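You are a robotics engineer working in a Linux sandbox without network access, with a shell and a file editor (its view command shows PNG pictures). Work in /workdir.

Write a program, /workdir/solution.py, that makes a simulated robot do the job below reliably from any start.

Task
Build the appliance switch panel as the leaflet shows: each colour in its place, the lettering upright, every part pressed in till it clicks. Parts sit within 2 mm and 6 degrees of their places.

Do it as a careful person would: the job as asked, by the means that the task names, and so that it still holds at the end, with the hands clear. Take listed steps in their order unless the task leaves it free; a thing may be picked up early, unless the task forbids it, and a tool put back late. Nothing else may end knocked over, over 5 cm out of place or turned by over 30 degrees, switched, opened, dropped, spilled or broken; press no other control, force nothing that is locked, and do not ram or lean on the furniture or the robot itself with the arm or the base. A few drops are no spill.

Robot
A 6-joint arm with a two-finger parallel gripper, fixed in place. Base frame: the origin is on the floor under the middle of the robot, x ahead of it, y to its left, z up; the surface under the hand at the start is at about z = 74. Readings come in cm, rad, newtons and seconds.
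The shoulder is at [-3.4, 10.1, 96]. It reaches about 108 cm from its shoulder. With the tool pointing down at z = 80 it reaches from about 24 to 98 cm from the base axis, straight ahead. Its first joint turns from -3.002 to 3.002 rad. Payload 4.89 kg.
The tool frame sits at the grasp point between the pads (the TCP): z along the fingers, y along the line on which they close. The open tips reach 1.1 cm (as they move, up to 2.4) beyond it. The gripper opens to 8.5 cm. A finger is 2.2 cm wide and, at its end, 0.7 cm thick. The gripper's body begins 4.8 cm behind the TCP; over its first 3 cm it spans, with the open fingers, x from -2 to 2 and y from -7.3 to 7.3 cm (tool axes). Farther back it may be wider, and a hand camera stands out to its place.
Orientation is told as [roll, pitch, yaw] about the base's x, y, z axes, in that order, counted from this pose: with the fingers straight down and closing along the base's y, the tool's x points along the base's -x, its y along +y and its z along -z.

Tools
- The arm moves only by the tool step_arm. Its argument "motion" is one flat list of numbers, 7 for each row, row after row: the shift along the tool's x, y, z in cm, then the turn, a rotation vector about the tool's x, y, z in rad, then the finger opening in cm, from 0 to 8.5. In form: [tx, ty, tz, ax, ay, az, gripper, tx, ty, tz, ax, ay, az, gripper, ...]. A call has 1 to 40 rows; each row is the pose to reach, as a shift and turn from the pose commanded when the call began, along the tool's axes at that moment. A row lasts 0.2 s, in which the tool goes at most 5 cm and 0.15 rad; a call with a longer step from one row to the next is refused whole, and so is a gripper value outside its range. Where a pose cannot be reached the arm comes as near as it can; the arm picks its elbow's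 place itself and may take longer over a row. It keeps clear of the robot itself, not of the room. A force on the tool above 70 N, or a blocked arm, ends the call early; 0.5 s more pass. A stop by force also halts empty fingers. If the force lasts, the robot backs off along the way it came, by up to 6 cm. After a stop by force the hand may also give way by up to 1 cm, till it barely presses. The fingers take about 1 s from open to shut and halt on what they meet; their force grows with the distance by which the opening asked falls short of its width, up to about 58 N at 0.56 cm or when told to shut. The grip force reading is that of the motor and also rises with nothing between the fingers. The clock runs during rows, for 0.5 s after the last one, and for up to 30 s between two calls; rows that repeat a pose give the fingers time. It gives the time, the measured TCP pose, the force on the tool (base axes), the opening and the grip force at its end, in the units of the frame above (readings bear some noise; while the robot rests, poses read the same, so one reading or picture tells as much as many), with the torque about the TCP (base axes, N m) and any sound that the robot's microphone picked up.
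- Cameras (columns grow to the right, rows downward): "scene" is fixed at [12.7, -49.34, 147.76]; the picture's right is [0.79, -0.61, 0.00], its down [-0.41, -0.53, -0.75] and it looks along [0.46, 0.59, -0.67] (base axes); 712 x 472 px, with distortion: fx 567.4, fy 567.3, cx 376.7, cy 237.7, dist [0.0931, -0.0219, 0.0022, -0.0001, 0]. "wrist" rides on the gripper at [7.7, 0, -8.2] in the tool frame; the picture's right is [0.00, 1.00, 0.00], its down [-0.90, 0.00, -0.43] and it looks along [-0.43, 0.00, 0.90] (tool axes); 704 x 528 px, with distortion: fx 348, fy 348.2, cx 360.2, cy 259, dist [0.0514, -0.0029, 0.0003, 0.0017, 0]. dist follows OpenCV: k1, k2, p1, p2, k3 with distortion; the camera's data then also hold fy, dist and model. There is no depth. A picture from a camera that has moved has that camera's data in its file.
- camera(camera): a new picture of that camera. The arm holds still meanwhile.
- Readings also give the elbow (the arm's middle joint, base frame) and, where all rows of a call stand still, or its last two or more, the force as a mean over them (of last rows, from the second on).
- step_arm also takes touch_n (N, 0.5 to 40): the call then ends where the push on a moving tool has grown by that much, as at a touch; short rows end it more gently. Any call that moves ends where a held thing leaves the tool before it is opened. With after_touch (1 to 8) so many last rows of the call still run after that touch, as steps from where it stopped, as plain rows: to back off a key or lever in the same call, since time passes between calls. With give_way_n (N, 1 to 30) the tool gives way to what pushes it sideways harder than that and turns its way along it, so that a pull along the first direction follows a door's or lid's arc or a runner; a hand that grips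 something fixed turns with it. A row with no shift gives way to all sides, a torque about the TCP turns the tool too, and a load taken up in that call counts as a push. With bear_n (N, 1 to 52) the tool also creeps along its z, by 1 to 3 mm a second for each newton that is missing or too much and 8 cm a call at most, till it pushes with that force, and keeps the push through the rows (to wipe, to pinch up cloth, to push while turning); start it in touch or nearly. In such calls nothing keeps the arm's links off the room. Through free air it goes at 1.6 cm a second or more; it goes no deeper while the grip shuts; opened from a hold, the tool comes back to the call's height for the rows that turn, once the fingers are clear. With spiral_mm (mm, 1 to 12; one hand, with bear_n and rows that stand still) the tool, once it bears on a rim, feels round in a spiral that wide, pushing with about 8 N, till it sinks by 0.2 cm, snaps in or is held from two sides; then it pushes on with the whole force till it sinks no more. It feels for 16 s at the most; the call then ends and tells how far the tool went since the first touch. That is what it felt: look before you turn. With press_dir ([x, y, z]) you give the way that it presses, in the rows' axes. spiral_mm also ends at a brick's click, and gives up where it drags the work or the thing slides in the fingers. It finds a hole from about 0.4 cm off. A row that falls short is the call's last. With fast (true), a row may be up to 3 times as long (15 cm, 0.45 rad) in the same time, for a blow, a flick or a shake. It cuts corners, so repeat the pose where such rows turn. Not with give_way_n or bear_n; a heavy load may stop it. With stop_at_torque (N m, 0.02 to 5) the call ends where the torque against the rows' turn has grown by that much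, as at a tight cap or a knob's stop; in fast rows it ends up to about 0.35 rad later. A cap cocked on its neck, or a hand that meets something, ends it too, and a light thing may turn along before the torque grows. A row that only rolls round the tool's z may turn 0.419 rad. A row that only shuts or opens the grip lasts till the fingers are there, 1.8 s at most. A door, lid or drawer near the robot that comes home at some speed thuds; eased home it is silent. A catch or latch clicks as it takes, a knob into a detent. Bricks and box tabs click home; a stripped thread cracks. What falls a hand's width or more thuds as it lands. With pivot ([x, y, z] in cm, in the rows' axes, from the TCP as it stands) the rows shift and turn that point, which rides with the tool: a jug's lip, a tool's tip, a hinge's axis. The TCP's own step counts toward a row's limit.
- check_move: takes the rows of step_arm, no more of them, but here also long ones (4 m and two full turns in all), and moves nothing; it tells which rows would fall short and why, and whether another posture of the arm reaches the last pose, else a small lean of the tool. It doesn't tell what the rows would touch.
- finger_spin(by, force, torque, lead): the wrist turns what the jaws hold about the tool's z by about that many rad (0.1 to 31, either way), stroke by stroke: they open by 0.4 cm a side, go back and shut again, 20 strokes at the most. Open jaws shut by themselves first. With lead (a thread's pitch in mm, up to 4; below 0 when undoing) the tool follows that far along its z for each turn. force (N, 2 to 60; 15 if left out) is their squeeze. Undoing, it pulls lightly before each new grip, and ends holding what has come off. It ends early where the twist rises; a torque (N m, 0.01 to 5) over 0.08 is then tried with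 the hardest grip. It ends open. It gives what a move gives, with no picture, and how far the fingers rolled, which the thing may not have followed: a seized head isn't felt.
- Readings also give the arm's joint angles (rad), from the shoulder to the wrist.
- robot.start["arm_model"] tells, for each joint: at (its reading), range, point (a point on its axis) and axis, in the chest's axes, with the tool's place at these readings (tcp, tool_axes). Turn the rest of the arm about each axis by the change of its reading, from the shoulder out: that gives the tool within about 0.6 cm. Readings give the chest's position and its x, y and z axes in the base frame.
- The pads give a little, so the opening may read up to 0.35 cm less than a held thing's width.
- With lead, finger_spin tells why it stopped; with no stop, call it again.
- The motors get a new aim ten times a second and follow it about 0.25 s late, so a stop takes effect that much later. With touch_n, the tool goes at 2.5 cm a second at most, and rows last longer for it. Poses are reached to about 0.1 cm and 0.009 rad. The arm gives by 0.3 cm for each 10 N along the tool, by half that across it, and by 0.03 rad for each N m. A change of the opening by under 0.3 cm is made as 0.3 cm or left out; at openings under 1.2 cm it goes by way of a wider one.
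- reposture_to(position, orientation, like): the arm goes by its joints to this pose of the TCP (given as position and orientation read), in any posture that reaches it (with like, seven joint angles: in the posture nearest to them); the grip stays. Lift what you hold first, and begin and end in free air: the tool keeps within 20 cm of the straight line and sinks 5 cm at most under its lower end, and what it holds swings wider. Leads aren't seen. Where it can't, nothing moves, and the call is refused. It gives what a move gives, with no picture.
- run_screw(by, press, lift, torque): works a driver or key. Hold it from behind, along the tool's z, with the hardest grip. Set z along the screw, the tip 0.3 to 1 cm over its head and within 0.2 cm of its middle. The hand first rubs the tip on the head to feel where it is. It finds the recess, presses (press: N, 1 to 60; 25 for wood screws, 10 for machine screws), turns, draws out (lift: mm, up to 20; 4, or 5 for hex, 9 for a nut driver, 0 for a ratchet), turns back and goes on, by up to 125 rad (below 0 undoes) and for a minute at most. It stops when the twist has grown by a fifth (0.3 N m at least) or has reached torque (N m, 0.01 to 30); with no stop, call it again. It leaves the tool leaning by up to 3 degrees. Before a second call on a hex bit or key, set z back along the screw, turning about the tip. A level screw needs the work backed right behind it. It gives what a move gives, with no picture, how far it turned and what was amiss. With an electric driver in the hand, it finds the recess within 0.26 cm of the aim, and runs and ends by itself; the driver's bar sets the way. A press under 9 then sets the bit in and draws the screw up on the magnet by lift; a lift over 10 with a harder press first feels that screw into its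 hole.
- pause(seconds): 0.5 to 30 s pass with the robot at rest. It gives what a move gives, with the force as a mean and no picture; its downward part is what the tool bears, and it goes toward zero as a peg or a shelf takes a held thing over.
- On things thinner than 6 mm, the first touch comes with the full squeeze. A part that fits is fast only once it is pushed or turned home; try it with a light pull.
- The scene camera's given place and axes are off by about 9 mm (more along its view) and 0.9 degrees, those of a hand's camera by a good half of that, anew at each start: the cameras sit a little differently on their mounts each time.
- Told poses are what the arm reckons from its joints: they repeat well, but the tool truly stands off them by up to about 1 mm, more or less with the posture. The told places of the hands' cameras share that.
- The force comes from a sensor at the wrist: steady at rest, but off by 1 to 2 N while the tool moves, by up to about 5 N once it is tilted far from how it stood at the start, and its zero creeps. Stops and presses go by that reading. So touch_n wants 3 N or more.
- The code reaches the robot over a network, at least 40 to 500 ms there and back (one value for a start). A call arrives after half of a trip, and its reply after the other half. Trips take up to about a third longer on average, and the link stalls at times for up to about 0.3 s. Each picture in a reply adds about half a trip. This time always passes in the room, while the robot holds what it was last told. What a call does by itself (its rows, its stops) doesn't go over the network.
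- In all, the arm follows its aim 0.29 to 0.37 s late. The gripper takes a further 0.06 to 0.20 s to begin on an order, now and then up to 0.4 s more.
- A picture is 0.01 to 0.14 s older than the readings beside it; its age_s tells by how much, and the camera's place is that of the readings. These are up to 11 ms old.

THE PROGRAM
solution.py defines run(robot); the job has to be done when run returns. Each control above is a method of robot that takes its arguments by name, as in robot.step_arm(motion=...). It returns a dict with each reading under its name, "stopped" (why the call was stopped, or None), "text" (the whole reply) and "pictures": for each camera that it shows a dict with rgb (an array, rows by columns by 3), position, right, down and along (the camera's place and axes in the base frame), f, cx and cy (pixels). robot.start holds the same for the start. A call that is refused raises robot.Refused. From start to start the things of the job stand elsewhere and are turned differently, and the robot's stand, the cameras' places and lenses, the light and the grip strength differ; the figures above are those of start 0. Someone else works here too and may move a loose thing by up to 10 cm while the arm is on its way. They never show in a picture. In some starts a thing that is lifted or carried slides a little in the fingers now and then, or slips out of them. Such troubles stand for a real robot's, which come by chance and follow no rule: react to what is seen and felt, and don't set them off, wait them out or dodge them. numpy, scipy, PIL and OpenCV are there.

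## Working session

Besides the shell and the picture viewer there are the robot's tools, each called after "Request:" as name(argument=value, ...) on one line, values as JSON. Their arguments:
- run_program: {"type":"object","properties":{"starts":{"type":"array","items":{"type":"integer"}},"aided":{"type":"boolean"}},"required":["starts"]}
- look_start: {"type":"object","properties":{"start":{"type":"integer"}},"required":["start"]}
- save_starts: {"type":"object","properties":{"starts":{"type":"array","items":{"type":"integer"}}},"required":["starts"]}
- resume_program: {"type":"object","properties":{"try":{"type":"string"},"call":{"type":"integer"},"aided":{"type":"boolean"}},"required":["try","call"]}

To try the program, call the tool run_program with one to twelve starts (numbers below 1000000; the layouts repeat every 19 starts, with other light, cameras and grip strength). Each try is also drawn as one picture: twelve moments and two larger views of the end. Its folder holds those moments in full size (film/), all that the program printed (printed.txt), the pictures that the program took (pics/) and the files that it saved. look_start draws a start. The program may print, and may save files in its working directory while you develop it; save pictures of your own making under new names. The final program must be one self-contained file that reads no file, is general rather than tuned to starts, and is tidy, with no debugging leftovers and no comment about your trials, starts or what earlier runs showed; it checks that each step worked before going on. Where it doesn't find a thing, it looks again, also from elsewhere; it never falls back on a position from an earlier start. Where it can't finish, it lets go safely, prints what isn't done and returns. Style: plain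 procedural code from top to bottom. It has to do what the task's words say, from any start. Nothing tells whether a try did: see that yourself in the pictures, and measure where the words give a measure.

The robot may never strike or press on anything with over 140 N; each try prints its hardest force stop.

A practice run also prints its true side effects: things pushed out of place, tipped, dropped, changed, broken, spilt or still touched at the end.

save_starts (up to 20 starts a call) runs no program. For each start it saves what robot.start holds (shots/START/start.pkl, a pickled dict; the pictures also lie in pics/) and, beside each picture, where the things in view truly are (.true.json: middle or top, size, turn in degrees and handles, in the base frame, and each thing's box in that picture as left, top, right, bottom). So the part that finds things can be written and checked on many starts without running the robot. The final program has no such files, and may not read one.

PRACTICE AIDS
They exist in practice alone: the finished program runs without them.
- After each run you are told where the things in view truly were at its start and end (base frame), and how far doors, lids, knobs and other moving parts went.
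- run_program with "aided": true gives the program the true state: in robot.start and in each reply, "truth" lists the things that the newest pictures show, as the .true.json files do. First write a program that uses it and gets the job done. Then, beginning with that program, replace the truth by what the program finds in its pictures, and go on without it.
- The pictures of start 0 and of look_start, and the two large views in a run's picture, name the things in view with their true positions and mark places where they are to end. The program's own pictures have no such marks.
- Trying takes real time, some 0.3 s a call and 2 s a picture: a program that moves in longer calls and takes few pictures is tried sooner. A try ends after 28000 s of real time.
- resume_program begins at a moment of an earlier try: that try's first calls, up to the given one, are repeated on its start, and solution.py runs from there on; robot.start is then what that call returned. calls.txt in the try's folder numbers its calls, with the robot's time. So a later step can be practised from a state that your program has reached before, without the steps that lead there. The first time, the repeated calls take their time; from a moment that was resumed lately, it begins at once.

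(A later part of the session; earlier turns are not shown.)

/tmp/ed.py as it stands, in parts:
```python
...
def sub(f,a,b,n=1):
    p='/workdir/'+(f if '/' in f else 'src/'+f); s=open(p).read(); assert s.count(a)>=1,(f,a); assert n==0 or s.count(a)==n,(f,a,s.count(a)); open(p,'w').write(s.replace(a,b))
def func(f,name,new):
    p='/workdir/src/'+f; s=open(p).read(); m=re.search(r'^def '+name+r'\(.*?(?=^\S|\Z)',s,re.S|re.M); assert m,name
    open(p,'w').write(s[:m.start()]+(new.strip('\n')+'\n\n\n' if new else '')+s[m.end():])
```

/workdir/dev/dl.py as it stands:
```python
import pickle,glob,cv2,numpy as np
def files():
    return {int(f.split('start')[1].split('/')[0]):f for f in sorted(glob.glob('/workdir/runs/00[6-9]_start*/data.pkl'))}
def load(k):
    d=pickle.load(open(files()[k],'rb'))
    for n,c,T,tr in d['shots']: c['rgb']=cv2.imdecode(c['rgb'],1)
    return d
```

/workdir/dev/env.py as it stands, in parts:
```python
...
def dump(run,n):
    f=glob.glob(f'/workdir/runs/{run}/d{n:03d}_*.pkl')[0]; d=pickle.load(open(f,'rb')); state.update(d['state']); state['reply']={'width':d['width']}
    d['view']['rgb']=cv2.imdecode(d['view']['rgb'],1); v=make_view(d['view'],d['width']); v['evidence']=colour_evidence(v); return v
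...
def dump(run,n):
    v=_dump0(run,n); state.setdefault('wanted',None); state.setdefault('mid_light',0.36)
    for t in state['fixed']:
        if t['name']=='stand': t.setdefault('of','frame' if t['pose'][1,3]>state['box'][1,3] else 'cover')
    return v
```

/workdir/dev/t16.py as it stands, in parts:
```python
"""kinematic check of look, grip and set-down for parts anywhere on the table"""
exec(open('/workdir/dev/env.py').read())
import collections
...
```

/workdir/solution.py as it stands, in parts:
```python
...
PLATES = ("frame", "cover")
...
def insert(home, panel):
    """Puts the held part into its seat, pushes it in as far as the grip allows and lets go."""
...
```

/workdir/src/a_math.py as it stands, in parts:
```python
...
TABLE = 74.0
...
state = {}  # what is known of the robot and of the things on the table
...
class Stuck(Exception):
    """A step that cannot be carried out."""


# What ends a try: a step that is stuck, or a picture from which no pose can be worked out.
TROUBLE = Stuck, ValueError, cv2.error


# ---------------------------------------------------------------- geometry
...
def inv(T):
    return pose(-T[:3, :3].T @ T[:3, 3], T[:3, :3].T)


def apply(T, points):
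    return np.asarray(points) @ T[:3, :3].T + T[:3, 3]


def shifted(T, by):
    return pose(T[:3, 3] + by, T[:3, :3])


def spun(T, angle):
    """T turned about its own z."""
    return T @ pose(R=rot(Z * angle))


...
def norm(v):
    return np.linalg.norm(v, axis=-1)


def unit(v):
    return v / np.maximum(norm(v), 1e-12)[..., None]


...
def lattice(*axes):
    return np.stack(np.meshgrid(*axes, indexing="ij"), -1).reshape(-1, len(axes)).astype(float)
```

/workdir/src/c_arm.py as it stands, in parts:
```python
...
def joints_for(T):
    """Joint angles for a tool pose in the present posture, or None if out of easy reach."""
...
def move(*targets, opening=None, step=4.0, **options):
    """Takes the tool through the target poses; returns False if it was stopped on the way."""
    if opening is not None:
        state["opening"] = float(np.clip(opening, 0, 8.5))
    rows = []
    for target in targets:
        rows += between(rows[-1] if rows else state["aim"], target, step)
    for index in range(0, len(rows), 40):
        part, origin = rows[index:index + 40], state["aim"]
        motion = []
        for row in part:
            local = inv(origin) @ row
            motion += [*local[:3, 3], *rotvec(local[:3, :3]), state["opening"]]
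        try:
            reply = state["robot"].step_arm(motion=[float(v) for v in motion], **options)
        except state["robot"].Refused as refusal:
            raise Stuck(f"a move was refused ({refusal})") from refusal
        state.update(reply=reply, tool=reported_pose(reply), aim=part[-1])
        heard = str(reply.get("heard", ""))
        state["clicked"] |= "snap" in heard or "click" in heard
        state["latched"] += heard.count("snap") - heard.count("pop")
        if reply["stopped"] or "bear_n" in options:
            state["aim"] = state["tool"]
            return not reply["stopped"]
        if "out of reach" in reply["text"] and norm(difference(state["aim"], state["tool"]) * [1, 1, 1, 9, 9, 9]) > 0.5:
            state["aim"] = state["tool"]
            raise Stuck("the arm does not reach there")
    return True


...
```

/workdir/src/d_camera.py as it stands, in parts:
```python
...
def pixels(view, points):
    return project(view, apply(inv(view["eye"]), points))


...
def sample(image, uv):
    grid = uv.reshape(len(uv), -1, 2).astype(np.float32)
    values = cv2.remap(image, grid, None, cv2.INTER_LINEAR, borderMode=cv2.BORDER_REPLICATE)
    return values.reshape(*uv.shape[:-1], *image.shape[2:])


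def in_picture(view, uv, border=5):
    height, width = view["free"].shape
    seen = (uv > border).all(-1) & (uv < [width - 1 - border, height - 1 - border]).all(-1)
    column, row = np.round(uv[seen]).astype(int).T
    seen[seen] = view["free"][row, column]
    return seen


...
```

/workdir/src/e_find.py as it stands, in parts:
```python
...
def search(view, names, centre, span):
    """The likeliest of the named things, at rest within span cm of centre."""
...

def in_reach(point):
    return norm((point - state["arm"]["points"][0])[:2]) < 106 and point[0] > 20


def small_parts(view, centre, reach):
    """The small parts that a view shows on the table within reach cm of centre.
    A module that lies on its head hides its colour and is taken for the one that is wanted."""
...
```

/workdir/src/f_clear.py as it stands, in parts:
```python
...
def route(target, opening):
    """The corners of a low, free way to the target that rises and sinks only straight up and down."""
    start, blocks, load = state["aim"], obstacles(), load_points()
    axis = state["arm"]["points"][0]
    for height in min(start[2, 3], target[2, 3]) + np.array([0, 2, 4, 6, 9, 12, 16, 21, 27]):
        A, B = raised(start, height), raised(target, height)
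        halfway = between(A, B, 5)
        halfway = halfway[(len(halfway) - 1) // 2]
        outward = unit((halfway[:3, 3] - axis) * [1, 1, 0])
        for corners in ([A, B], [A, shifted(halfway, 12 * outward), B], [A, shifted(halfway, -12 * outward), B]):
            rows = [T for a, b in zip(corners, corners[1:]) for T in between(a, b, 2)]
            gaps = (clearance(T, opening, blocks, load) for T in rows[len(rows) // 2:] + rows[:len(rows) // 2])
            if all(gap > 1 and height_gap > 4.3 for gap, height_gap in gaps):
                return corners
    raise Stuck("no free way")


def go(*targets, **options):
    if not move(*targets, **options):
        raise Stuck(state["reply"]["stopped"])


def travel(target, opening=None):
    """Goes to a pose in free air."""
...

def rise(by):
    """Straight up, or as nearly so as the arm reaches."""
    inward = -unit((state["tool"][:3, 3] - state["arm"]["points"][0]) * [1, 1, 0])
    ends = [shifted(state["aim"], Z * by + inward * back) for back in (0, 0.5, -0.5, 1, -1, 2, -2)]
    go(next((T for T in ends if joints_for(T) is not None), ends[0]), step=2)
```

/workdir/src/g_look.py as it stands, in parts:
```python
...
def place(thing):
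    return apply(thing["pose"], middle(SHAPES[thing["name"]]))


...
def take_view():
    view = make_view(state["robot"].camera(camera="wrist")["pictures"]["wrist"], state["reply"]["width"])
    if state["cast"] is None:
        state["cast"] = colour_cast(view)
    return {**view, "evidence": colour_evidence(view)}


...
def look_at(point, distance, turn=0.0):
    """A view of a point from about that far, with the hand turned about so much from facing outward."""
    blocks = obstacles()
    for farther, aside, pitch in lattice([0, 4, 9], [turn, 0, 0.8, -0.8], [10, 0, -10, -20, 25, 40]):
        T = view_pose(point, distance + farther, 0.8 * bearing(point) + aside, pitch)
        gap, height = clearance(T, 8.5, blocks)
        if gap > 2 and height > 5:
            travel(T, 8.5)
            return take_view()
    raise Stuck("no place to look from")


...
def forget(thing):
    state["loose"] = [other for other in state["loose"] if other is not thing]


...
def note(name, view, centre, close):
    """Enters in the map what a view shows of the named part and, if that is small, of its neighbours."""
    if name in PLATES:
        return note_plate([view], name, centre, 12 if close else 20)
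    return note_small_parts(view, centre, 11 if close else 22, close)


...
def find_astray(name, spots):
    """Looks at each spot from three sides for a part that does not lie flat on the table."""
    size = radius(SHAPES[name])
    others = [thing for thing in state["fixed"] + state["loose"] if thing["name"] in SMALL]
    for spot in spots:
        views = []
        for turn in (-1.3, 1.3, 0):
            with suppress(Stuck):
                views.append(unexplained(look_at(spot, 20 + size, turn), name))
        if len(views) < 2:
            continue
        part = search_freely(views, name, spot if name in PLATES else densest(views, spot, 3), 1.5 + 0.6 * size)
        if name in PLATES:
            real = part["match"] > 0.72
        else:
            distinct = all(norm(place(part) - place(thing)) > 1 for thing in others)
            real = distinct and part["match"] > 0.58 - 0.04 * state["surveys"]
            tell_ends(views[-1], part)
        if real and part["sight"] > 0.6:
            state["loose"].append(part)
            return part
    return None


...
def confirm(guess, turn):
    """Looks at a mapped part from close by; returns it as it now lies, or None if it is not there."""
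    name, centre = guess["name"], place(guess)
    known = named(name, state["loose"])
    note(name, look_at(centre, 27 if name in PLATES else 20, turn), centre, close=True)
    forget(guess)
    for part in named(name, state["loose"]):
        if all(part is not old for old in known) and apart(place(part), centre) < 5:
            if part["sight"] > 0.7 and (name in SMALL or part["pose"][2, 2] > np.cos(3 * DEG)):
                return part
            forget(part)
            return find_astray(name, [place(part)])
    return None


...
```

```bash
cd /workdir && ls && ls shots | head -70 | tr '\n' ' ' && ls shots/0 shots/0/* && cat dev/build.sh dev/chaosbuild.sh dev/log.sh dev/chaos4.py dev/hook.py /tmp/ed.py
```

```text
__pycache__
dev
pics
runs
shots
solution.py
src
start0
0 1 10 11 12 13 14 15 16 17 18 2 3 4 5 6 7 8 9 shots/0/start.pkl

shots/0:
pics
start.pkl

shots/0/pics:
000_scene.json
000_scene.png
000_scene.true.json
000_wrist.json
000_wrist.png
000_wrist.true.json
#!/bin/sh
cd /workdir; if [ "$1" = final ]; then cat src/[a-z]_*.py > solution.py; else cat src/[a-z]_*.py dev/hook.py > solution.py; fi; python -m py_compile solution.py && wc -l solution.py
#!/bin/sh
# usage: chaosbuild.sh 2|3 SALT
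cd /workdir; (cat src/[a-z]_*.py dev/hook.py dev/chaos.py; echo "SALT = $2"; cat dev/chaos$1.py) > solution.py; python -m py_compile solution.py && wc -l solution.py
#!/bin/sh
# odd events of runs
for d in "$@"; do echo "== $d"; grep -E "CHAOS [a-z]|FREE|DRAG|WRONG|GAVE|STUCK|left the|pop|Stopped at|END|Traceback|Error|pics ([4-9]|[1-9][0-9])" /workdir/runs/$d/log.txt | grep -v "STUCK None\|STUCK CHAOS" | sed 's/; the commanded pose.*one//; s/(\(\-\?[0-9.]*\))/\1/g; s/array//; s/  */ /g; s/\[.run., .fit_part., /[/; s/sight.*pics/pics/' | cut -c1-${W:-125}; done
def _near(rest, shunned):
    held, blocks, rng = state['held'], obstacles(), _C['rng']
    for _ in range(3000):
        r, b = rng.uniform(20, 31), rng.uniform(-0.7, 0.7); spot = np.array([6 + r * np.cos(b), r * np.sin(b), TABLE])
        if spot[0] < 24 or distances(spot[None] + Z, blocks)[0] < 6: continue
        tool = spun(pose(spot), rng.uniform(0, 6.28)) @ rest @ inv(held['pose'])
        if clearance(tool, state['reply']['width'] + 1.4, blocks)[0] > 1.5 and joints_for(shifted(tool, 7 * Z)) is not None:
            try: route(shifted(tool, 4.5 * Z), 5)
            except Stuck: continue
            _p(' CHAOS near', held['name'], spot, 'r %.0f' % r); return tool
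    return _LAND(rest, shunned)
_LAND = landing
@_wrap('fit_part')
def _(f, name, home):
    if _C['rng'] is None:
        seed = SALT + int(abs(state['robot'].start['position'][0] * 100 + state['robot'].start['pictures']['wrist']['f'] * 10))
        _C.update(rng=np.random.default_rng(seed))
    if name in SMALL and _C['rng'].random() < 0.45:
        state['mishaps'] = 0
        try:
            part = locate(name); grip = best_grip(part, [g for g in shifting_grips(part) if 0.59 < g['cost'] < 1.2])
            if grip:
                pick(part, grip); globals()['landing'] = _near; put_down(grip['rest'])
        except Stuck: globals()['landing'] = _LAND; recover()
        globals()['landing'] = _LAND
    try: f(name, home)
    except Stuck as e:
        _p('GAVE UP', name, e); raise


# ======== dev hook
import pickle as _pk, time as _tm, traceback as _tb
np.set_printoptions(precision=2, suppress=True, linewidth=200)
_N = {'pic': 0, 'calls': 0, 'dump': 0}
def _p(*a): print(f"[{state['reply'].get('time',0):.0f} p{_N['pic']}]", *a, file=open('log.txt', 'a'))
def _d(D): return np.r_[D[:3], D[3:] / DEG].round(2)
def _rel(T): return (T[:3, 3] - state['box'][:3, 3]).round(2) if 'box' in state else T[:3, 3]
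def _wrap(name):
    def deco(f):
        old = globals()[name]
        globals()[name] = lambda *a, **k: f(old, *a, **k)
    return deco
def _dump(tag, view, **more):
    _N['dump'] += 1
    v = {k: x for k, x in view.items() if k not in ('image', 'evidence', 'free')}
    v['rgb'] = cv2.imencode('.png', v['rgb'])[1]
    st = {k: x for k, x in state.items() if k not in ('robot', 'reply')}
    _pk.dump(dict(view=v, state=st, width=state['reply']['width'], **more), open(f"d{_N['pic']:03d}_{tag}.pkl", 'wb'))
@_wrap('take_view')
def _(f):
    _N['pic'] += 1; v = f(); _N['view'] = v
    if 'box' in state: _dump('view', v, truth=_N.get('truth'))
    return v
@_wrap('move')
def _(f, *a, **k):
    _N['calls'] += 1; r = f(*a, **k); R = state['reply']
    if R.get('heard') not in (None, 'snap') or (not r and 'as was asked' not in R['stopped']) or 'bear_n' in k: _p('    move', R.get('heard'), R['stopped'], 'F', R['wrist_force'], 'w', R['width'], _rel(state['tool']))
    h = state['held']; t = h and _true(h['name'], state['tool'][:3, 3], R.get('truth'))
    if t:
        rel = apply(inv(state['tool']), t['centre']); old = h.setdefault('_rel', rel); h['_n'] = h.get('_n', 0) + 1
        if norm(rel - old) > 0.22 and h['name'] not in ROUND and R['wrist_force'][2] < 6:
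            _p('    SLID', h['name'], rel - old, 'tilt', t['tilt'], 'call', h['_n'], 'at', _rel(state['tool']), 'w', R['width']); h['_rel'] = rel
    return r
def _true(name, c, truth):
    key = {'earth block': 'earth', 'neutral block': 'neutral', 'fuse': 'fuse module'}.get(name, name)
    return min((t for t in truth or [] if key in t['name']), key=lambda t: norm(t['centre'] - c), default=None)
@_wrap('as_seen')
def _(f, view, model, T):
    m = f(view, model, T); _N['look'] = (len(m['samples']), len(visible_edges(view, model, inv(view['eye']) @ T)[0])); return m
@_wrap('find_box')
def _(f):
    f(); _p('box', state['box'][:3, 3], _d(state['skew']))
@_wrap('survey')
def _(f):
    r = f(); _p('survey', [(t['name'], *_rel(t['pose'])[:2].round().astype(int).tolist()) for t in state['loose'] + state['fixed'] if 'home' not in t]); return r
@_wrap('locate')
def _(f, name):
    n = _N['pic']; t = f(name); tr = _true(name, place(t), _N.get('truth')); tl = np.arccos(np.clip(t['pose'][2, 2], -1, 1)) / DEG
    bad = tr and (abs(tl - tr['tilt']) > 15 or norm(place(t) - tr['centre']) > 0.5) and f"WRONG {np.round(place(t) - tr['centre'], 1)} {tr['tilt']}"
    _p(' locate', name, _rel(t['pose']), 'tilt %.0f match %.2f sight %.2f' % (tl, t['match'], t['sight']), np.array(t.get('lights', [])), 'pics', _N['pic'] - n, bad or ''); return t
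@_wrap('pick')
def _(f, part, g):
    try: f(part, g)
    finally: _p(' pick', part['name'], (lean_and_yaw(g['tool']) / DEG).round(), 'w %.2f/%.2f open %.1f' % (state['reply']['width'], g['width'], g['opening']), 'rest' in g)
@_wrap('feel_down')
def _(f, T, **k):
    r = f(T, **k)
    if not r: _p('   touch', _d(difference(state['tool'], T)), 'F', state['reply']['wrist_force'])
    return r
@_wrap('find_held')
def _(f, view):
    e = state['held']['pose']; T, m = f(view); c = apply(view['tool'] @ T, middle(SHAPES[state['held']['name']])); tr = [t for t in [_true(state['held']['name'], c, _N.get('truth'))] if t]
    _p('  held', _d(difference(T, e)), 'match %.2f' % m, _N['look'], [(view['tool'][:3, :3].T @ (t['centre'] - c), t['yaw'], t['tilt']) for t in tr]); return T, m
@_wrap('line_up')
def _(f, home, panel):
    g = f(home, panel); _N['goal'] = g; P = g @ state['held']['pose']; _p('  panel', (_rel(P) - home).round(2), 'lean', (lean_and_yaw(g) / DEG).round(1)); return g
@_wrap('push')
def _(f, lowest, limit):
    m = globals()['move']; L = [(round(state['tool'][2, 3] - lowest, 2), state['reply']['wrist_force'])]
    def mm(*a, **k):
        r = m(*a, **k); L.append((round(state['tool'][2, 3] - lowest, 2), state['reply']['wrist_force'][2])); return r
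    globals()['move'] = mm; a = state['tool']
    try: f(lowest, limit)
    finally: globals()['move'] = m
    _p('  push', str(L).replace('np.float64', '').replace(' ', ''), 'click' if state['clicked'] else 'NOCLICK', _d(difference(state['tool'], _N.get('goal', a)))[:2], state['reply']['wrist_force'])
@_wrap('recover')
def _(f):
    _p(' RECOVER held', state['held'] and state['held']['name'], state['reply']['width'], _rel(state['tool'])); f()
@_wrap('fit_part')
def _(f, name, home):
    _p('STEP', name); return f(name, home)
@_wrap('fetch')
def _(f, *a):
    try: return f(*a)
    except (ValueError, cv2.error): _p('Error', _tb.format_exc()[-700:]); raise
@_wrap('insert')
def _(f, *a):
    try: return f(*a)
    except (ValueError, cv2.error): _p('Error', _tb.format_exc()[-700:]); raise
@_wrap('drag')
def _(f, part):
    f(part); _p('  DRAG', part['name'], state['reply']['wrist_force'])
def _init(self, *a): _p(' STUCK', *a, [x.name for x in _tb.extract_stack()[-9:-1] if x.name not in ('_', '<lambda>')])
Stuck.__init__ = _init
@_wrap('run')
def _(f, robot):
    t = _tm.time()
    class R:
        def __getattr__(self, k): return getattr(robot, k)
        def camera(self, **k):
            r = robot.camera(**k); _N['truth'] = r.get('truth'); return r
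    try: f(R())
    finally: _p('END calls', _N['calls'], 'real', round(_tm.time() - t), 'cpu', round(_tm.process_time()), state['reply'].get('stops so far'))
@_wrap('search_freely')
def _(f, views, name, centre, span):
    r = f(views, name, centre, span); t = _true(name, place(r), _N.get('truth'))
    _p('  FREE', name, 'at', (place(r) - state['box'][:3, 3]).round(1), 'tilt %.0f match %.2f' % (np.arccos(np.clip(r['pose'][2, 2], -1, 1)) / DEG, r['match']), t and ('err', np.round(place(r) - t['centre'], 2), t['tilt'])); return r
import re
def sub(f,a,b,n=1):
    p='/workdir/'+(f if '/' in f else 'src/'+f); s=open(p).read(); assert s.count(a)>=1,(f,a); assert n==0 or s.count(a)==n,(f,a,s.count(a)); open(p,'w').write(s.replace(a,b))
def func(f,name,new):
    p='/workdir/src/'+f; s=open(p).read(); m=re.search(r'^def '+name+r'\(.*?(?=^\S|\Z)',s,re.S|re.M); assert m,name
    open(p,'w').write(s[:m.start()]+(new.strip('\n')+'\n\n\n' if new else '')+s[m.end():])
```

```bash
cd /workdir && f=$(ls shots/0/pics/*scene*.true.json | head -1); head -c 1500 $f; ls -d tries/* runs/* 2>/dev/null | tail -30
```

```text
{"time_s": 0.0, "things": [{"name": "cable grommet", "centre": [59.4, 26.5, 75.0], "size": [2.5, 2.5, 2.0], "yaw": 12.0, "tilt": 0, "foot_top_z": [74.0, 76.0], "box": [316, 202, 328, 216]}, {"name": "cable grommet", "centre": [63.6, -7.5, 75.0], "size": [2.5, 2.5, 2.0], "yaw": -97.0, "tilt": 0, "foot_top_z": [74.0, 76.0], "box": [446, 291, 461, 307]}, {"name": "earth terminal block", "centre": [73.7, 34.8, 74.7], "size": [4.0, 1.2, 1.4], "yaw": 65.0, "tilt": 0, "foot_top_z": [74.0, 75.4], "box": [350, 159, 359, 175]}, {"name": "neutral terminal block", "centre": [54.6, 29.3, 74.7], "size": [4.0, 1.2, 1.4], "yaw": 67.0, "tilt": 0, "foot_top_z": [74.0, 75.4], "box": [290,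 203, 300, 221]}, {"name": "grid frame", "centre": [61.5, 41.0, 75.6], "size": [13.9, 13.9, 0.8], "yaw": -90.0, "tilt": 0, "foot_top_z": [75.2, 76.0], "box": [248, 145, 337, 199]}, {"name": "oven switch module", "centre": [74.8, 9.4, 75.2], "size": [2.5, 4.2, 3.4], "yaw": 7.0, "tilt": 87, "foot_top_z": [73.9, 76.5], "box": [425, 211, 447, 232]}, {"name": "hob switch module", "centre": [50.1, 8.5, 75.2], "size": [2.5, 4.2, 3.4], "yaw": 103.0, "tilt": 87, "foot_top_z": [73.9, 76.5], "box": [321, 266, 346, 292]}, {"name": "fridge switch module", "centre": [50.4, 0.9, 75.2], "size": [2.5, 4.2, 3.4], "yaw": 41.0, "tilt": 87, "foot_top_z": [73.9, 76.5], "box": [350, 293, 374, 317]}, {"name": "dishwasher switch module", "centre": [57.6, -11.1, 75.2], "size": [2.5, 4.2, 3.4], "yaw": 162.0, "tilt": 87, "foot_top_z": [73runs/022_start55
runs/022_start56
runs/022_start57
runs/023_start50
runs/023_start51
runs/023_start56
runs/024_start48
runs/024_start49
runs/024_start51
runs/024_start52
runs/024_start53
runs/024_start54
runs/025_start101
runs/025_start102
runs/025_start103
runs/025_start104
runs/025_start105
runs/025_start106
runs/025_start107
runs/025_start108
runs/025_start109
runs/025_start110
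runs/026_start13
runs/027_start13
runs/028_start13
runs/028_start15
runs/028_start16
runs/028_start18
runs/028_start6
runs/028_start9
```

```bash
cd /workdir && python - <<'E'
import json,pickle,numpy as np
for s in range(19):
    T=json.load(open(f'shots/{s}/pics/000_scene.true.json'))['things']
    st=pickle.load(open(f'shots/{s}/start.pkl','rb'))
    box=[t for t in T if 'box' in t['name']][0]
    B=np.array(box['centre'])
    others=[t for t in T if t is not box and 'leaflet' not in t['name']]
    P=np.array([t['centre'] for t in others])
    ax=np.array(st['arm_model']['point'][0])+st['chest position']
    if s==0: print([t['name'] for t in T])
    print(s,B,'relx %.1f %.1f rely %.1f %.1f'%(*(np.r_[P[:,0].min(),P[:,0].max()]-B[0]),*(np.r_[P[:,1].min(),P[:,1].max()]-B[1])),'minx %.1f'%P[:,0].min(),'r %.1f %.1f'%(np.linalg.norm((P-ax)[:,:2],axis=1).min(),np.linalg.norm((P-ax)[:,:2],axis=1).max()), ax.round(1), np.round(st['position'],0))
E
W=160 dev/log.sh 028_start9 028_start16 028_start13 | head -120
```

```text
== 028_start9
[118 p19] CHAOS near grommet [33.49 -1. 74. ] r 28
[232 p27] CHAOS near neutral block [26.55 -7.6 74. ] r 22
[320 p32] FREE neutral block at [-36. -13.5 0.7] tilt 2 match 0.96 ('err', ([ 0.07, -0.07, 0.01]), 0)
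[320 p32] locate neutral block [-35.96 -13.53 0. ] tilt 2 match 0.96 pics 5 
[896 p67] CHAOS near microwave [29.45 5.01 74. ] r 24
[925 p68] move None stopped in row 6: the held thing left the tool F [-0.6, 0.6, 0.7] w 0.53 [-28.19 -0.54 10.59]
[925 p68] STUCK stopped in row 6: the held thing left the tool ['fit_part', 'fetch', 'put_down', 'travel', 'go']
[946 p70] STUCK it slipped out of the fingers ['fit_part', 'fetch', 'pick', 'check_hold']
[946 p70] move None stopped in row 1: the held thing left the tool F [-0.6, -0.5, -1.1] w 1.36 [-19.52 -3.62 6.72]
[946 p70] STUCK stopped in row 1: the held thing left the tool ['fit_part', 'recover', 'rise', 'go']
[1130 p80] STUCK the arm does not reach there ['look_at', 'travel', 'go', 'move']
[1132 p80] STUCK the arm does not reach there ['release', 'rise', 'go', 'move']
[1134 p80] STUCK the arm does not reach there ['release', 'rise', 'go', 'move']
[1136 p80] STUCK the arm does not reach there ['release', 'rise', 'go', 'move']
[1138 p80] STUCK the arm does not reach there ['release', 'rise', 'go', 'move']
[1140 p80] STUCK the arm does not reach there ['release', 'rise', 'go', 'move']
[1142 p80] STUCK the arm does not reach there ['release', 'rise', 'go', 'move']
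[1144 p80] STUCK the arm does not reach there ['release', 'rise', 'go', 'move']
[1144 p80] GAVE UP fuse the arm does not reach there
[1146 p80] STUCK the arm does not reach there ['release', 'rise', 'go', 'move']
[1151 p80] END calls 400 real 1008 cpu 300 None
== 028_start16
[156 p22] CHAOS near earth block [31.62 15.72 74. ] r 30
[271 p27] CHAOS near neutral block [27.27 10.37 74. ] r 24
[336 p32] FREE neutral block at [-39.3 5.1 12.9] tilt 86 match 0.38 ('err', ([ 3.44, -21.02, 86.29]), 90)
[456 p47] FREE neutral block at [-22. 67.3 12.9] tilt 156 match 0.24 ('err', ([20.7 , 41.15, 86.35]), 90)
[482 p50] FREE neutral block at [16.4 72.3 9.1] tilt 18 match 0.61 ('err', ([59.08, 46.12, 82.55]), 90)
[482 p50] locate neutral block [16.14 72.25 8.47] tilt 18 match 0.61 pics 23 WRONG [59.1 46.1 82.5] 90
[482 p50] STUCK the fingers cannot get at it ['fit_part', 'fetch', 'make_room']
[497 p50] STUCK no place to look from ['fetch', 'locate', 'confirm', 'look_at']
[500 p50] STUCK no place to look from ['fetch', 'locate', 'confirm', 'look_at']
[503 p50] STUCK no place to look from ['fetch', 'locate', 'confirm', 'look_at']
[506 p50] STUCK no place to look from ['fetch', 'locate', 'confirm', 'look_at']
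[509 p50] STUCK no place to look from ['fetch', 'locate', 'confirm', 'look_at']
[512 p50] STUCK the arm does not reach there ['release', 'rise', 'go', 'move']
[515 p50] STUCK the arm does not reach there ['release', 'rise', 'go', 'move']
[515 p50] GAVE UP neutral block the arm does not reach there
[517 p50] STUCK the arm does not reach there ['release', 'rise', 'go', 'move']
[521 p50] END calls 126 real 753 cpu 445 None
== 028_start13
[99 p16] CHAOS near grommet [24.82 -8.83 74. ] r 21
[192 p21] CHAOS near grommet [31.81 15.51 74. ] r 30
[584 p46] STUCK it has slid in the fingers ['fit_part', 'insert', 'line_up']
[1043 p71] move None stopped in row 8: the held thing left the tool F [0.2, -0.3, -0.5] w 0.0 [ 3.5 -5.43 11.88]
[1043 p71] STUCK stopped in row 8: the held thing left the tool ['insert', 'line_up', 'travel', 'go']
[1070 p76] FREE cover at [ 7.5 -12.8 3.6] tilt 22 match 0.87 ('err', ([ 0.02, 0.07, -0.04]), 22)
[1070 p76] locate cover [ 7.48 -12.68 3.21] tilt 22 match 0.87 pics 5 
[1140 p79] CHAOS near knob [24.64 -8.32 74. ] r 20
[1226 p84] locate knob [ 6.66 48.1 0. ] tilt 0 match 0.91 pics 1 WRONG [ 9.8 44.3 -6.8] 0
[1278 p87] CHAOS near carrier [33.84 -3.18 74. ] r 28
[1361 p91] END calls 466 real 967 cpu 65 NoneTraceback (most recent call last):
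  File "<stdin>", line 5, in <module>
IndexError: list index out of range
```

```bash
cd /workdir && python - <<'E'
import json,pickle,numpy as np
for s in range(19):
    T=json.load(open(f'shots/{s}/pics/000_scene.true.json'))['things']
    st=pickle.load(open(f'shots/{s}/start.pkl','rb'))
    if s==0: print([t['name'] for t in T])
    fr=[t for t in T if 'box' in t['name'] or 'panel' in t['name'] or 'back' in t['name']]
    print(s,[(t['name'],t['centre']) for t in fr]) if s<2 else 0
E
cat runs/025_start101/*.txt | head -40; ls runs/025_start101
```

```text
['cable grommet', 'cable grommet', 'earth terminal block', 'neutral terminal block', 'grid frame', 'oven switch module', 'hob switch module', 'fridge switch module', 'dishwasher switch module', 'dimmer module', 'fan module', 'microwave switch module', 'fuse module', 'cover plate', 'fuse carrier', 'control knob']
0 []
1 []
1 2.5 s step_arm
2 2.6 s camera
3 5.5 s step_arm
4 5.6 s camera
5 9.6 s step_arm
6 9.7 s camera
7 12.9 s step_arm
8 12.9 s camera
9 18.6 s step_arm
10 18.7 s camera
11 22.7 s step_arm
12 22.8 s camera
13 25.6 s step_arm
14 25.6 s camera
15 32.4 s step_arm
16 32.4 s camera
17 35.0 s step_arm
18 35.1 s camera
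19 37.7 s step_arm
20 37.8 s camera
21 40.4 s step_arm
22 40.4 s camera
23 43.5 s step_arm
24 43.5 s camera
25 46.2 s step_arm
26 46.2 s camera
27 48.9 s step_arm
28 48.9 s camera
29 51.6 s step_arm
30 51.6 s camera
31 67.2 s step_arm
32 67.2 s camera
33 71.6 s step_arm
34 74.9 s step_arm
35 76.5 s step_arm
36 76.5 s camera
37 77.9 s step_arm
38 79.0 s step_arm
39 82.4 s step_arm
40 82.5 s camera
calls.txt
film
film.png
pics
printed.txt
solution.py
```

```bash
cd /workdir && grep -h " box " runs/0[12]*/log.txt | head -0; python - <<'E'
import json,pickle,numpy as np,glob,re
boxes={}
for f in glob.glob('runs/*/log.txt'):
    s=int(re.search(r'start(\d+)',f).group(1))%19
    m=re.search(r'\] box \[([^\]]*)\]',open(f).read())
    if m: boxes[s]=np.array(m.group(1).split(),float)
for s in range(19):
    T=json.load(open(f'shots/{s}/pics/000_scene.true.json'))['things']
    st=pickle.load(open(f'shots/{s}/start.pkl','rb'))
    if s not in boxes: print(s,'none'); continue
    B=boxes[s]
    P=np.array([t['centre'] for t in T])
    ax=np.array(st['arm_model']['point'][0])+st['chest position']
    print(s,B.round(1),'relx %.1f %.1f rely %.1f %.1f'%(*(np.r_[P[:,0].min(),P[:,0].max()]-B[0]),*(np.r_[P[:,1].min(),P[:,1].max()]-B[1])),'minx %.1f'%P[:,0].min(),'r %.1f %.1f'%(np.linalg.norm((P-ax)[:,:2],axis=1).min(),np.linalg.norm((P-ax)[:,:2],axis=1).max()), ax.round(1), np.round(st['position'],0))
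E
```

```text
0 [62.5 11.1 74. ] relx -20.9 16.0 rely -35.0 47.0 minx 41.6 r 39.3 91.3 [ 6.  0. 96.] [ 40.  50. 107.]
1 [72.5 16.  74. ] relx -19.7 17.0 rely -42.9 29.9 minx 52.8 r 49.1 87.0 [ 6.  0. 96.] [ 56.  22. 109.]
2 [57.5 11.  74. ] relx -18.2 18.1 rely -38.4 45.5 minx 39.3 r 35.3 86.1 [ 6.  0. 96.] [ 46.  -7. 106.]
3 [72.5 11.1 74. ] relx -21.4 16.0 rely -39.5 38.6 minx 51.1 r 48.4 95.5 [ 6. -0. 96.] [ 37.  24. 107.]
4 [67.5 11.  74. ] relx -24.1 16.0 rely -45.5 43.0 minx 43.4 r 40.6 88.2 [ 6.  0. 96.] [ 54.  18. 101.]
5 [67.6  0.9 74. ] relx -24.1 25.7 rely -43.0 38.2 minx 43.5 r 39.8 94.6 [ 6. -0. 96.] [ 46. -22. 110.]
6 [57.5  5.9 74. ] relx -21.6 16.0 rely -43.5 31.5 minx 35.9 r 30.5 74.1 [ 6. -0. 96.] [ 39.  37. 107.]
7 [72.5  6.  74. ] relx -22.0 20.4 rely -38.9 31.3 minx 50.5 r 47.6 92.9 [ 6.  0. 96.] [ 56.  16. 106.]
8 [62.6  1.  74. ] relx -24.2 17.4 rely -41.1 43.7 minx 38.4 r 38.0 78.7 [ 6.  0. 96.] [ 53.  10. 105.]
9 [62.6  6.  74. ] relx -27.5 16.0 rely -44.6 45.3 minx 35.0 r 32.4 86.0 [ 6.  0. 96.] [ 53.  18. 101.]
10 [72.4 -4.  74. ] relx -16.0 16.6 rely -46.3 30.0 minx 56.5 r 50.8 86.8 [ 6.  0. 96.] [ 46. -15. 104.]
11 [67.6 11.1 74. ] relx -27.2 18.0 rely -42.4 35.2 minx 40.3 r 36.3 88.2 [ 6. -0. 96.] [ 55.  16. 103.]
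12 [67.5 11.  74. ] relx -17.0 20.0 rely -42.1 42.2 minx 50.5 r 45.4 93.3 [ 6.  0. 96.] [ 42. -22. 103.]
13 [57.5 11.  74. ] relx -22.6 16.5 rely -36.7 34.8 minx 34.9 r 29.1 81.2 [ 6. -0. 96.] [ 46. -27. 108.]
14 [62.5 11.  74. ] relx -26.8 16.0 rely -41.3 39.4 minx 35.7 r 37.1 83.3 [ 6. -0. 96.] [ 41.  27. 102.]
15 [57.5  6.  73.9] relx -21.5 17.3 rely -41.5 30.0 minx 36.0 r 30.1 70.6 [ 6.  0. 96.] [ 56.   6. 109.]
16 [67.5 11.  73.9] relx -25.3 17.5 rely -44.0 50.0 minx 42.2 r 36.8 88.7 [ 6.  0. 96.] [ 27.  41. 107.]
17 [67.5 11.  74. ] relx -16.7 19.1 rely -38.9 42.4 minx 50.8 r 49.3 94.5 [ 6. -0. 96.] [ 58.   4. 110.]
18 [57.4 11.  73.9] relx -18.6 16.8 rely -45.1 30.0 minx 38.8 r 32.9 72.2 [ 6. -0. 96.] [ 58.   8. 108.]
```

View /workdir/shots/13/pics/000_scene.png

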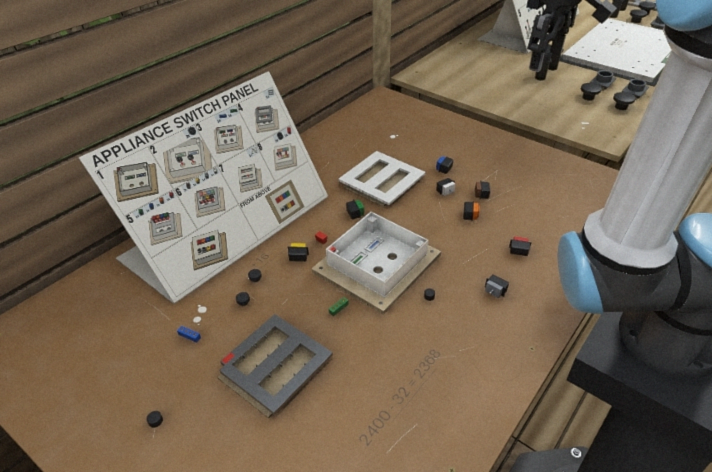

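```bash
cd /workdir && cp -r src /tmp/src_v7 && python - <<'E'
import sys; sys.path.insert(0,'/tmp')
from ed import sub, func
sub('a_math.py','''    """A step that cannot be carried out."""

''','''    """A step that cannot be carried out."""


class OutOfReach(Stuck):
    """A pose that the arm does not get to."""

''')
sub('c_arm.py','raise Stuck("the arm does not reach there")','raise OutOfReach("the arm does not reach there")')
sub('f_clear.py','raise Stuck("no free way")','raise OutOfReach("there is no free way")')
func('f_clear.py','rise','''
def rise(by):
    """Straight up, or as nearly so as the arm reaches, unless the hand is high already."""
    if state["aim"][2, 3] > TABLE + 20:
        return
    inward = -unit((state["tool"][:3, 3] - state["arm"]["points"][0]) * [1, 1, 0])
    ends = [shifted(state["aim"], Z * by + inward * back) for back in (0, 0.5, -0.5, 1, -1, 2, -2)]
    with suppress(OutOfReach):
        go(next((T for T in ends if joints_for(T) is not None), ends[0]), step=2)
''')
func('e_find.py','in_reach','''
def in_reach(point):
    """Whether a point lies on the stretch of table about the box on which the arm can work."""
    near_box = (np.abs(point - state["box"][:3, 3])[:2] < [37, 61]).all()
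    return near_box and norm((point - state["arm"]["points"][0])[:2]) < 106
''')
sub('g_look.py','''            travel(T, 8.5)
            return take_view()
    raise Stuck("no place to look from")''','''            with suppress(OutOfReach):
                travel(T, 8.5)
                return take_view()
    raise Stuck("there is no place to look from")''')
sub('g_look.py','''            real = part["match"] > 0.72
''','''            real = part["match"] > 0.72
            if name == "cover" and part["pose"][0, 0] < 0:  # its ends look alike; it is kept the way round it came
                part["pose"] = spun(part["pose"], np.pi)
''')
sub('g_look.py','if real and part["sight"] > 0.6:','if real and part["sight"] > 0.6 and in_reach(place(part)):')
sub('g_look.py','''    note(name, look_at(centre, 27 if name in PLATES else 20, turn), centre, close=True)
    forget(guess)
''','''    try:
        note(name, look_at(centre, 27 if name in PLATES else 20, turn), centre, close=True)
    finally:
        forget(guess)
''')
sub('dev/chaos4.py','if spot[0] < 24 or','if spot[0] < max(24, state["box"][0, 3] - 35) or')
E
tail -5 src/f_clear.py | cat -A | tail -4; dev/build.sh final; awk 'length>120' solution.py; python -m pyflakes solution.py 2>/dev/null; grep -n "^\[" runs/028_start9/log.txt | sed -n '/STEP fuse/,$p' | head -30 | cut -c1-260
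```

```text
    with suppress(OutOfReach):$
        go(next((T for T in ends if joints_for(T) is not None), ends[0]), step=2)$
$
$
1813 solution.py
160:[1031 p75] STEP fuse
161:[1130 p80]  STUCK the arm does not reach there ['look_at', 'travel', 'go', 'move']
162:[1130 p80]  RECOVER held None 8.52 [-40.82   7.96  22.29]
163:[1132 p80]  STUCK the arm does not reach there ['release', 'rise', 'go', 'move']
164:[1132 p80]  RECOVER held None 8.52 [-40.8    7.97  22.27]
165:[1134 p80]  STUCK the arm does not reach there ['release', 'rise', 'go', 'move']
166:[1134 p80]  RECOVER held None 8.52 [-40.8    7.97  22.27]
167:[1136 p80]  STUCK the arm does not reach there ['release', 'rise', 'go', 'move']
168:[1136 p80]  RECOVER held None 8.52 [-40.8    7.97  22.27]
169:[1138 p80]  STUCK the arm does not reach there ['release', 'rise', 'go', 'move']
170:[1138 p80]  RECOVER held None 8.52 [-40.8    7.97  22.27]
171:[1140 p80]  STUCK the arm does not reach there ['release', 'rise', 'go', 'move']
172:[1140 p80]  RECOVER held None 8.52 [-40.8    7.97  22.27]
173:[1142 p80]  STUCK the arm does not reach there ['release', 'rise', 'go', 'move']
174:[1142 p80]  RECOVER held None 8.52 [-40.8    7.97  22.27]
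175:[1144 p80]  STUCK the arm does not reach there ['release', 'rise', 'go', 'move']
176:[1144 p80] GAVE UP fuse the arm does not reach there
177:[1144 p80]  RECOVER held None 8.52 [-40.8    7.97  22.27]
178:[1146 p80]  STUCK the arm does not reach there ['release', 'rise', 'go', 'move']
179:[1151 p80] END calls 400 real 1008 cpu 300 None
```

```bash
cd /workdir && grep -n "survey" runs/028_start9/log.txt | cut -c1-700; ls runs/028_start9 | tail -25 | tr '\n' ' '; cat dev/env.py; python - <<'E'
import sys; sys.path.insert(0,'dev')
import pickle,glob,numpy as np,cv2
ims=[]
for n in range(76,81):
    d=pickle.load(open(glob.glob(f'runs/028_start9/d{n:03d}_*.pkl')[0],'rb'))
    ims.append(cv2.resize(cv2.imdecode(d['view']['rgb'],1)[...,::-1],None,fx=.6,fy=.6))
    print(n,np.round(d['view']['tool'][:3,3],1),[(t['name'],t['pose'][:2,3].round()) for t in d['state']['loose']],[(t['name'],t['centre']) for t in d['truth'] if 'fuse' in t['name']])
ims.append(ims[0]*0)
cv2.imwrite('/tmp/m.png',np.vstack([np.hstack(ims[:3]),np.hstack(ims[3:])]))
E
```

```text
2:[57 p15] survey [('cover', 16, -23), ('frame', -1, 30), ('microwave', -24, -40), ('oven', -7, -30), ('hob', -28, -21), ('dimmer', -12, -15), ('dishwasher', -16, -8), ('fuse', -40, 20), ('knob', -11, 19), ('knob', 1, 45), ('neutral block', 13, 45), ('grommet', 9, 22), ('grommet', 16, 37), ('carrier', 11, 17), ('earth block', -3, 13), ('fan', 0, -34), ('fridge', -5, -45), ('fuse', 12, -37), ('box', 0, 0), ('leaflet', 24, 9), ('stand', 16, -23), ('stand', -1, 30)]
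d062_view.pkl d063_view.pkl d064_view.pkl d065_view.pkl d066_view.pkl d067_view.pkl d068_view.pkl d069_view.pkl d070_view.pkl d071_view.pkl d072_view.pkl d073_view.pkl d074_view.pkl d075_view.pkl d076_view.pkl d077_view.pkl d078_view.pkl d079_view.pkl d080_view.pkl film film.png log.txt pics printed.txt solution.py import sys,time,glob; sys.path.insert(0,'/workdir/dev')
for f in sorted(glob.glob('/workdir/src/[a-z]_*.py')): exec(compile(open(f).read(),f,'exec'))
from dl import *; from mont import mont
np.set_printoptions(precision=3,suppress=True,linewidth=170)
def overlay(view,items,s=2,box=None,col=(255,0,255),dim=False):
    im=cv2.resize(np.ascontiguousarray(view['rgb'][...,::-1]),None,fx=s,fy=s,interpolation=cv2.INTER_CUBIC); A=[]
    if dim:
        m=cv2.resize(view['free'].astype('u1'),im.shape[1::-1])==0; im[m]=im[m]*0.6+np.array([80,40,0])
    for sh,T in items:
        _E,uv,n=visible_edges(view,sh,inv(view['eye'])@T); A.append(uv)
        for u in uv: cv2.circle(im,tuple((((u+.5)*s-.5)*16).astype(int)),10,col,-1,cv2.LINE_AA,4)
    if box:
        A=np.vstack(A); m=((A.min(0)+A.max(0))/2*s).astype(float) if len(A) else (0,0)
        im=cv2.getRectSubPix(im,box,tuple(m))
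    return im
NAMES={'cable grommet':'grommet','earth terminal block':'earth block','neutral terminal block':'neutral block','grid frame':'frame','cover plate':'cover','fuse carrier':'carrier','control knob':'knob'}
def truth_pose(t):
    n=NAMES.get(t['name'],t['name'].split()[0]); c=np.array(t['centre'],float); y=t['yaw']*DEG
    if n not in SHAPES: return None
    z=SHAPES[n]['corners'][:,2]
    if 'module' in t['name']: R=rot(Z*y)@rot(Y*-87.5*DEG)@rot(Z*90*DEG); c[2]=75.24
    else: R=rot(Z*(y+90*DEG)); c[2]=74+z.max()/2+(1.2 if n in('frame','cover') else 0)
    return n,pose(c-R[:,2]*(z.min()+z.max())/2,R)
def truths(d):
    out=[]
    for tr in [d['start']['truth']]+[s[3] for s in d['shots']]:
        for t in tr:
            r=truth_pose(t)
            if r and not any(r[0]==n and norm(r[1][:3,3]-T[:3,3])<1 for n,T in out): out.append(r)
    return out
CAL=pickle.load(open('/workdir/dev/cal.pkl','rb'))
def use(k):
    d=load(k); state.update(mount=d['mount'],skew=CAL[k][0],box=CAL[k][1]); return d
def ortho(v,T,half,s=40,z=0,grid=True):
    hx,hy=half if np.ndim(half) else (half,half)
    a=np.arange(-hx,hx,1/s); b=np.arange(-hy,hy,1/s); P=lattice(-a,-b,[z]).reshape(len(a),len(b),3)
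    im=np.ascontiguousarray(sample(v['rgb'],pixels(v,apply(T,P)))[...,::-1])
    if grid:
        for i in range(-int(hx),int(hx)+1):
            for j in range(-int(hy),int(hy)+1): cv2.circle(im,(int((hy-j)*s),int((hx-i)*s)),2 if i%5==0 and j%5==0 else 1,(255,0,255),-1)
    return im
def dump(run,n):
    f=glob.glob(f'/workdir/runs/{run}/d{n:03d}_*.pkl')[0]; d=pickle.load(open(f,'rb')); state.update(d['state']); state['reply']={'width':d['width']}
    d['view']['rgb']=cv2.imdecode(d['view']['rgb'],1); v=make_view(d['view'],d['width']); v['evidence']=colour_evidence(v); return v
def crop(v,p,size=110,s=4,items=(),gamma=1):
    v={**v,'rgb':(255*(v['rgb']/255.)**gamma).astype('u1')}
    im=overlay(v,items,s); u=(pixels(v,np.array(p,float))+.5)*s-.5
    return cv2.getRectSubPix(im,(size*s,size*s),tuple(u))
_dump0=dump
def dump(run,n):
    v=_dump0(run,n); state.setdefault('wanted',None); state.setdefault('mid_light',0.36)
    for t in state['fixed']:
        if t['name']=='stand': t.setdefault('of','frame' if t['pose'][1,3]>state['box'][1,3] else 'cover')
    return v
76 [27.9 -1.3 83.2] [('cover', array([ 78., -17.])), ('fuse', array([22., 26.])), ('knob', array([64., 51.])), ('fuse', array([ 75., -31.])), ('carrier', array([74., 23.])), ('knob', array([52., 25.])), ('fuse', array([ 23., -10.])), ('fuse', array([22., -1.]))] [('fuse module', [74.2, -31.0, 75.2]), ('fuse carrier', [73.5, 23.0, 74.9])]
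77 [30.4  3.1 96.8] [('cover', array([ 78., -17.])), ('fuse', array([22., 26.])), ('knob', array([64., 51.])), ('fuse', array([ 75., -31.])), ('carrier', array([74., 23.])), ('knob', array([52., 25.])), ('fuse', array([ 23., -10.]))] [('fuse module', [74.2, -31.0, 75.2]), ('fuse carrier', [73.5, 23.0, 74.9])]
78 [26.6 10.3 83.2] [('cover', array([ 78., -17.])), ('fuse', array([22., 26.])), ('knob', array([64., 51.])), ('fuse', array([ 75., -31.])), ('carrier', array([74., 23.])), ('knob', array([52., 25.])), ('fuse', array([ 23., -10.])), ('fuse', array([21.,  9.]))] [('fuse module', [74.2, -31.0, 75.2]), ('fuse carrier', [73.5, 23.0, 74.9])]
79 [27.1 15.3 96.8] [('cover', array([ 78., -17.])), ('fuse', array([22., 26.])), ('knob', array([64., 51.])), ('fuse', array([ 75., -31.])), ('carrier', array([74., 23.])), ('knob', array([52., 25.])), ('fuse', array([ 23., -10.]))] [('fuse module', [74.2, -31.0, 75.2]), ('fuse carrier', [73.5, 23.0, 74.9])]
80 [24.7  9.9 83.3] [('cover', array([ 78., -17.])), ('fuse', array([22., 26.])), ('knob', array([64., 51.])), ('fuse', array([ 75., -31.])), ('carrier', array([74., 23.])), ('knob', array([52., 25.])), ('fuse', array([ 23., -10.])), ('fuse', array([22.,  4.]))] [('fuse module', [74.2, -31.0, 75.2]), ('fuse carrier', [73.5, 23.0, 74.9])]
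```

View /tmp/m.png

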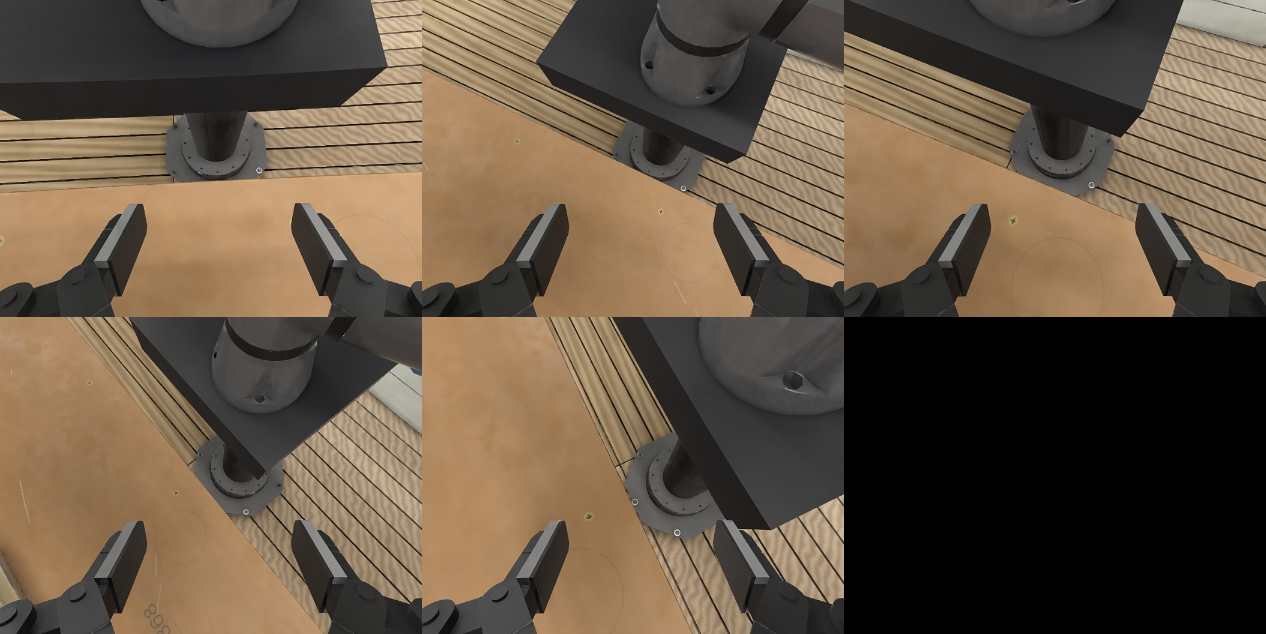

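```bash
cd /workdir && cat > /tmp/edge.py <<'E'
exec(open('/workdir/dev/env.py').read())
import os,re
done={}
for r in sorted(os.listdir('runs'),reverse=True):
    s=int(re.search(r'start(\d+)',r).group(1))%19
    if s in done or len(glob.glob(f'runs/{r}/d01[0-5]_view.pkl'))<6: continue
    done[s]=r
tiles=[]
for s in sorted(done):
    r=done[s]; ims=[];
    fs=sorted(glob.glob(f'runs/{r}/d0[01]?_view.pkl'))
    acc=0;cnt=0
    for f in fs[:8]:
        v=dump(r,int(os.path.basename(f)[1:4])); B=state['box'][:3,3]
        P=lattice(B[0]+np.arange(50,-56,-.5),B[1]+np.arange(80,-80,-.5),[74.]).reshape(212,320,3)
        uv=pixels(v,P); ok=in_picture(v,uv)&(apply(inv(v['eye']),P)[...,2]>5)
        acc=acc+sample(v['image'],uv)*ok[...,None]; cnt=cnt+ok[...,None]
    im=np.ascontiguousarray((acc/np.maximum(cnt,1)).astype('u1')[...,::-1])
    cv2.rectangle(im,(160-122,100-74),(160+122,100+74),(255,0,255),1)
    cv2.putText(im,f'{s} x{B[0]:.0f}',(2,14),0,.5,(255,255,255),1)
    tiles.append(im)
while len(tiles)%4: tiles.append(tiles[0]*0)
cv2.imwrite('/tmp/m.png',np.vstack([np.hstack(tiles[i:i+4]) for i in range(0,len(tiles),4)]))
E
python /tmp/edge.py
```

```text
(no output)
```

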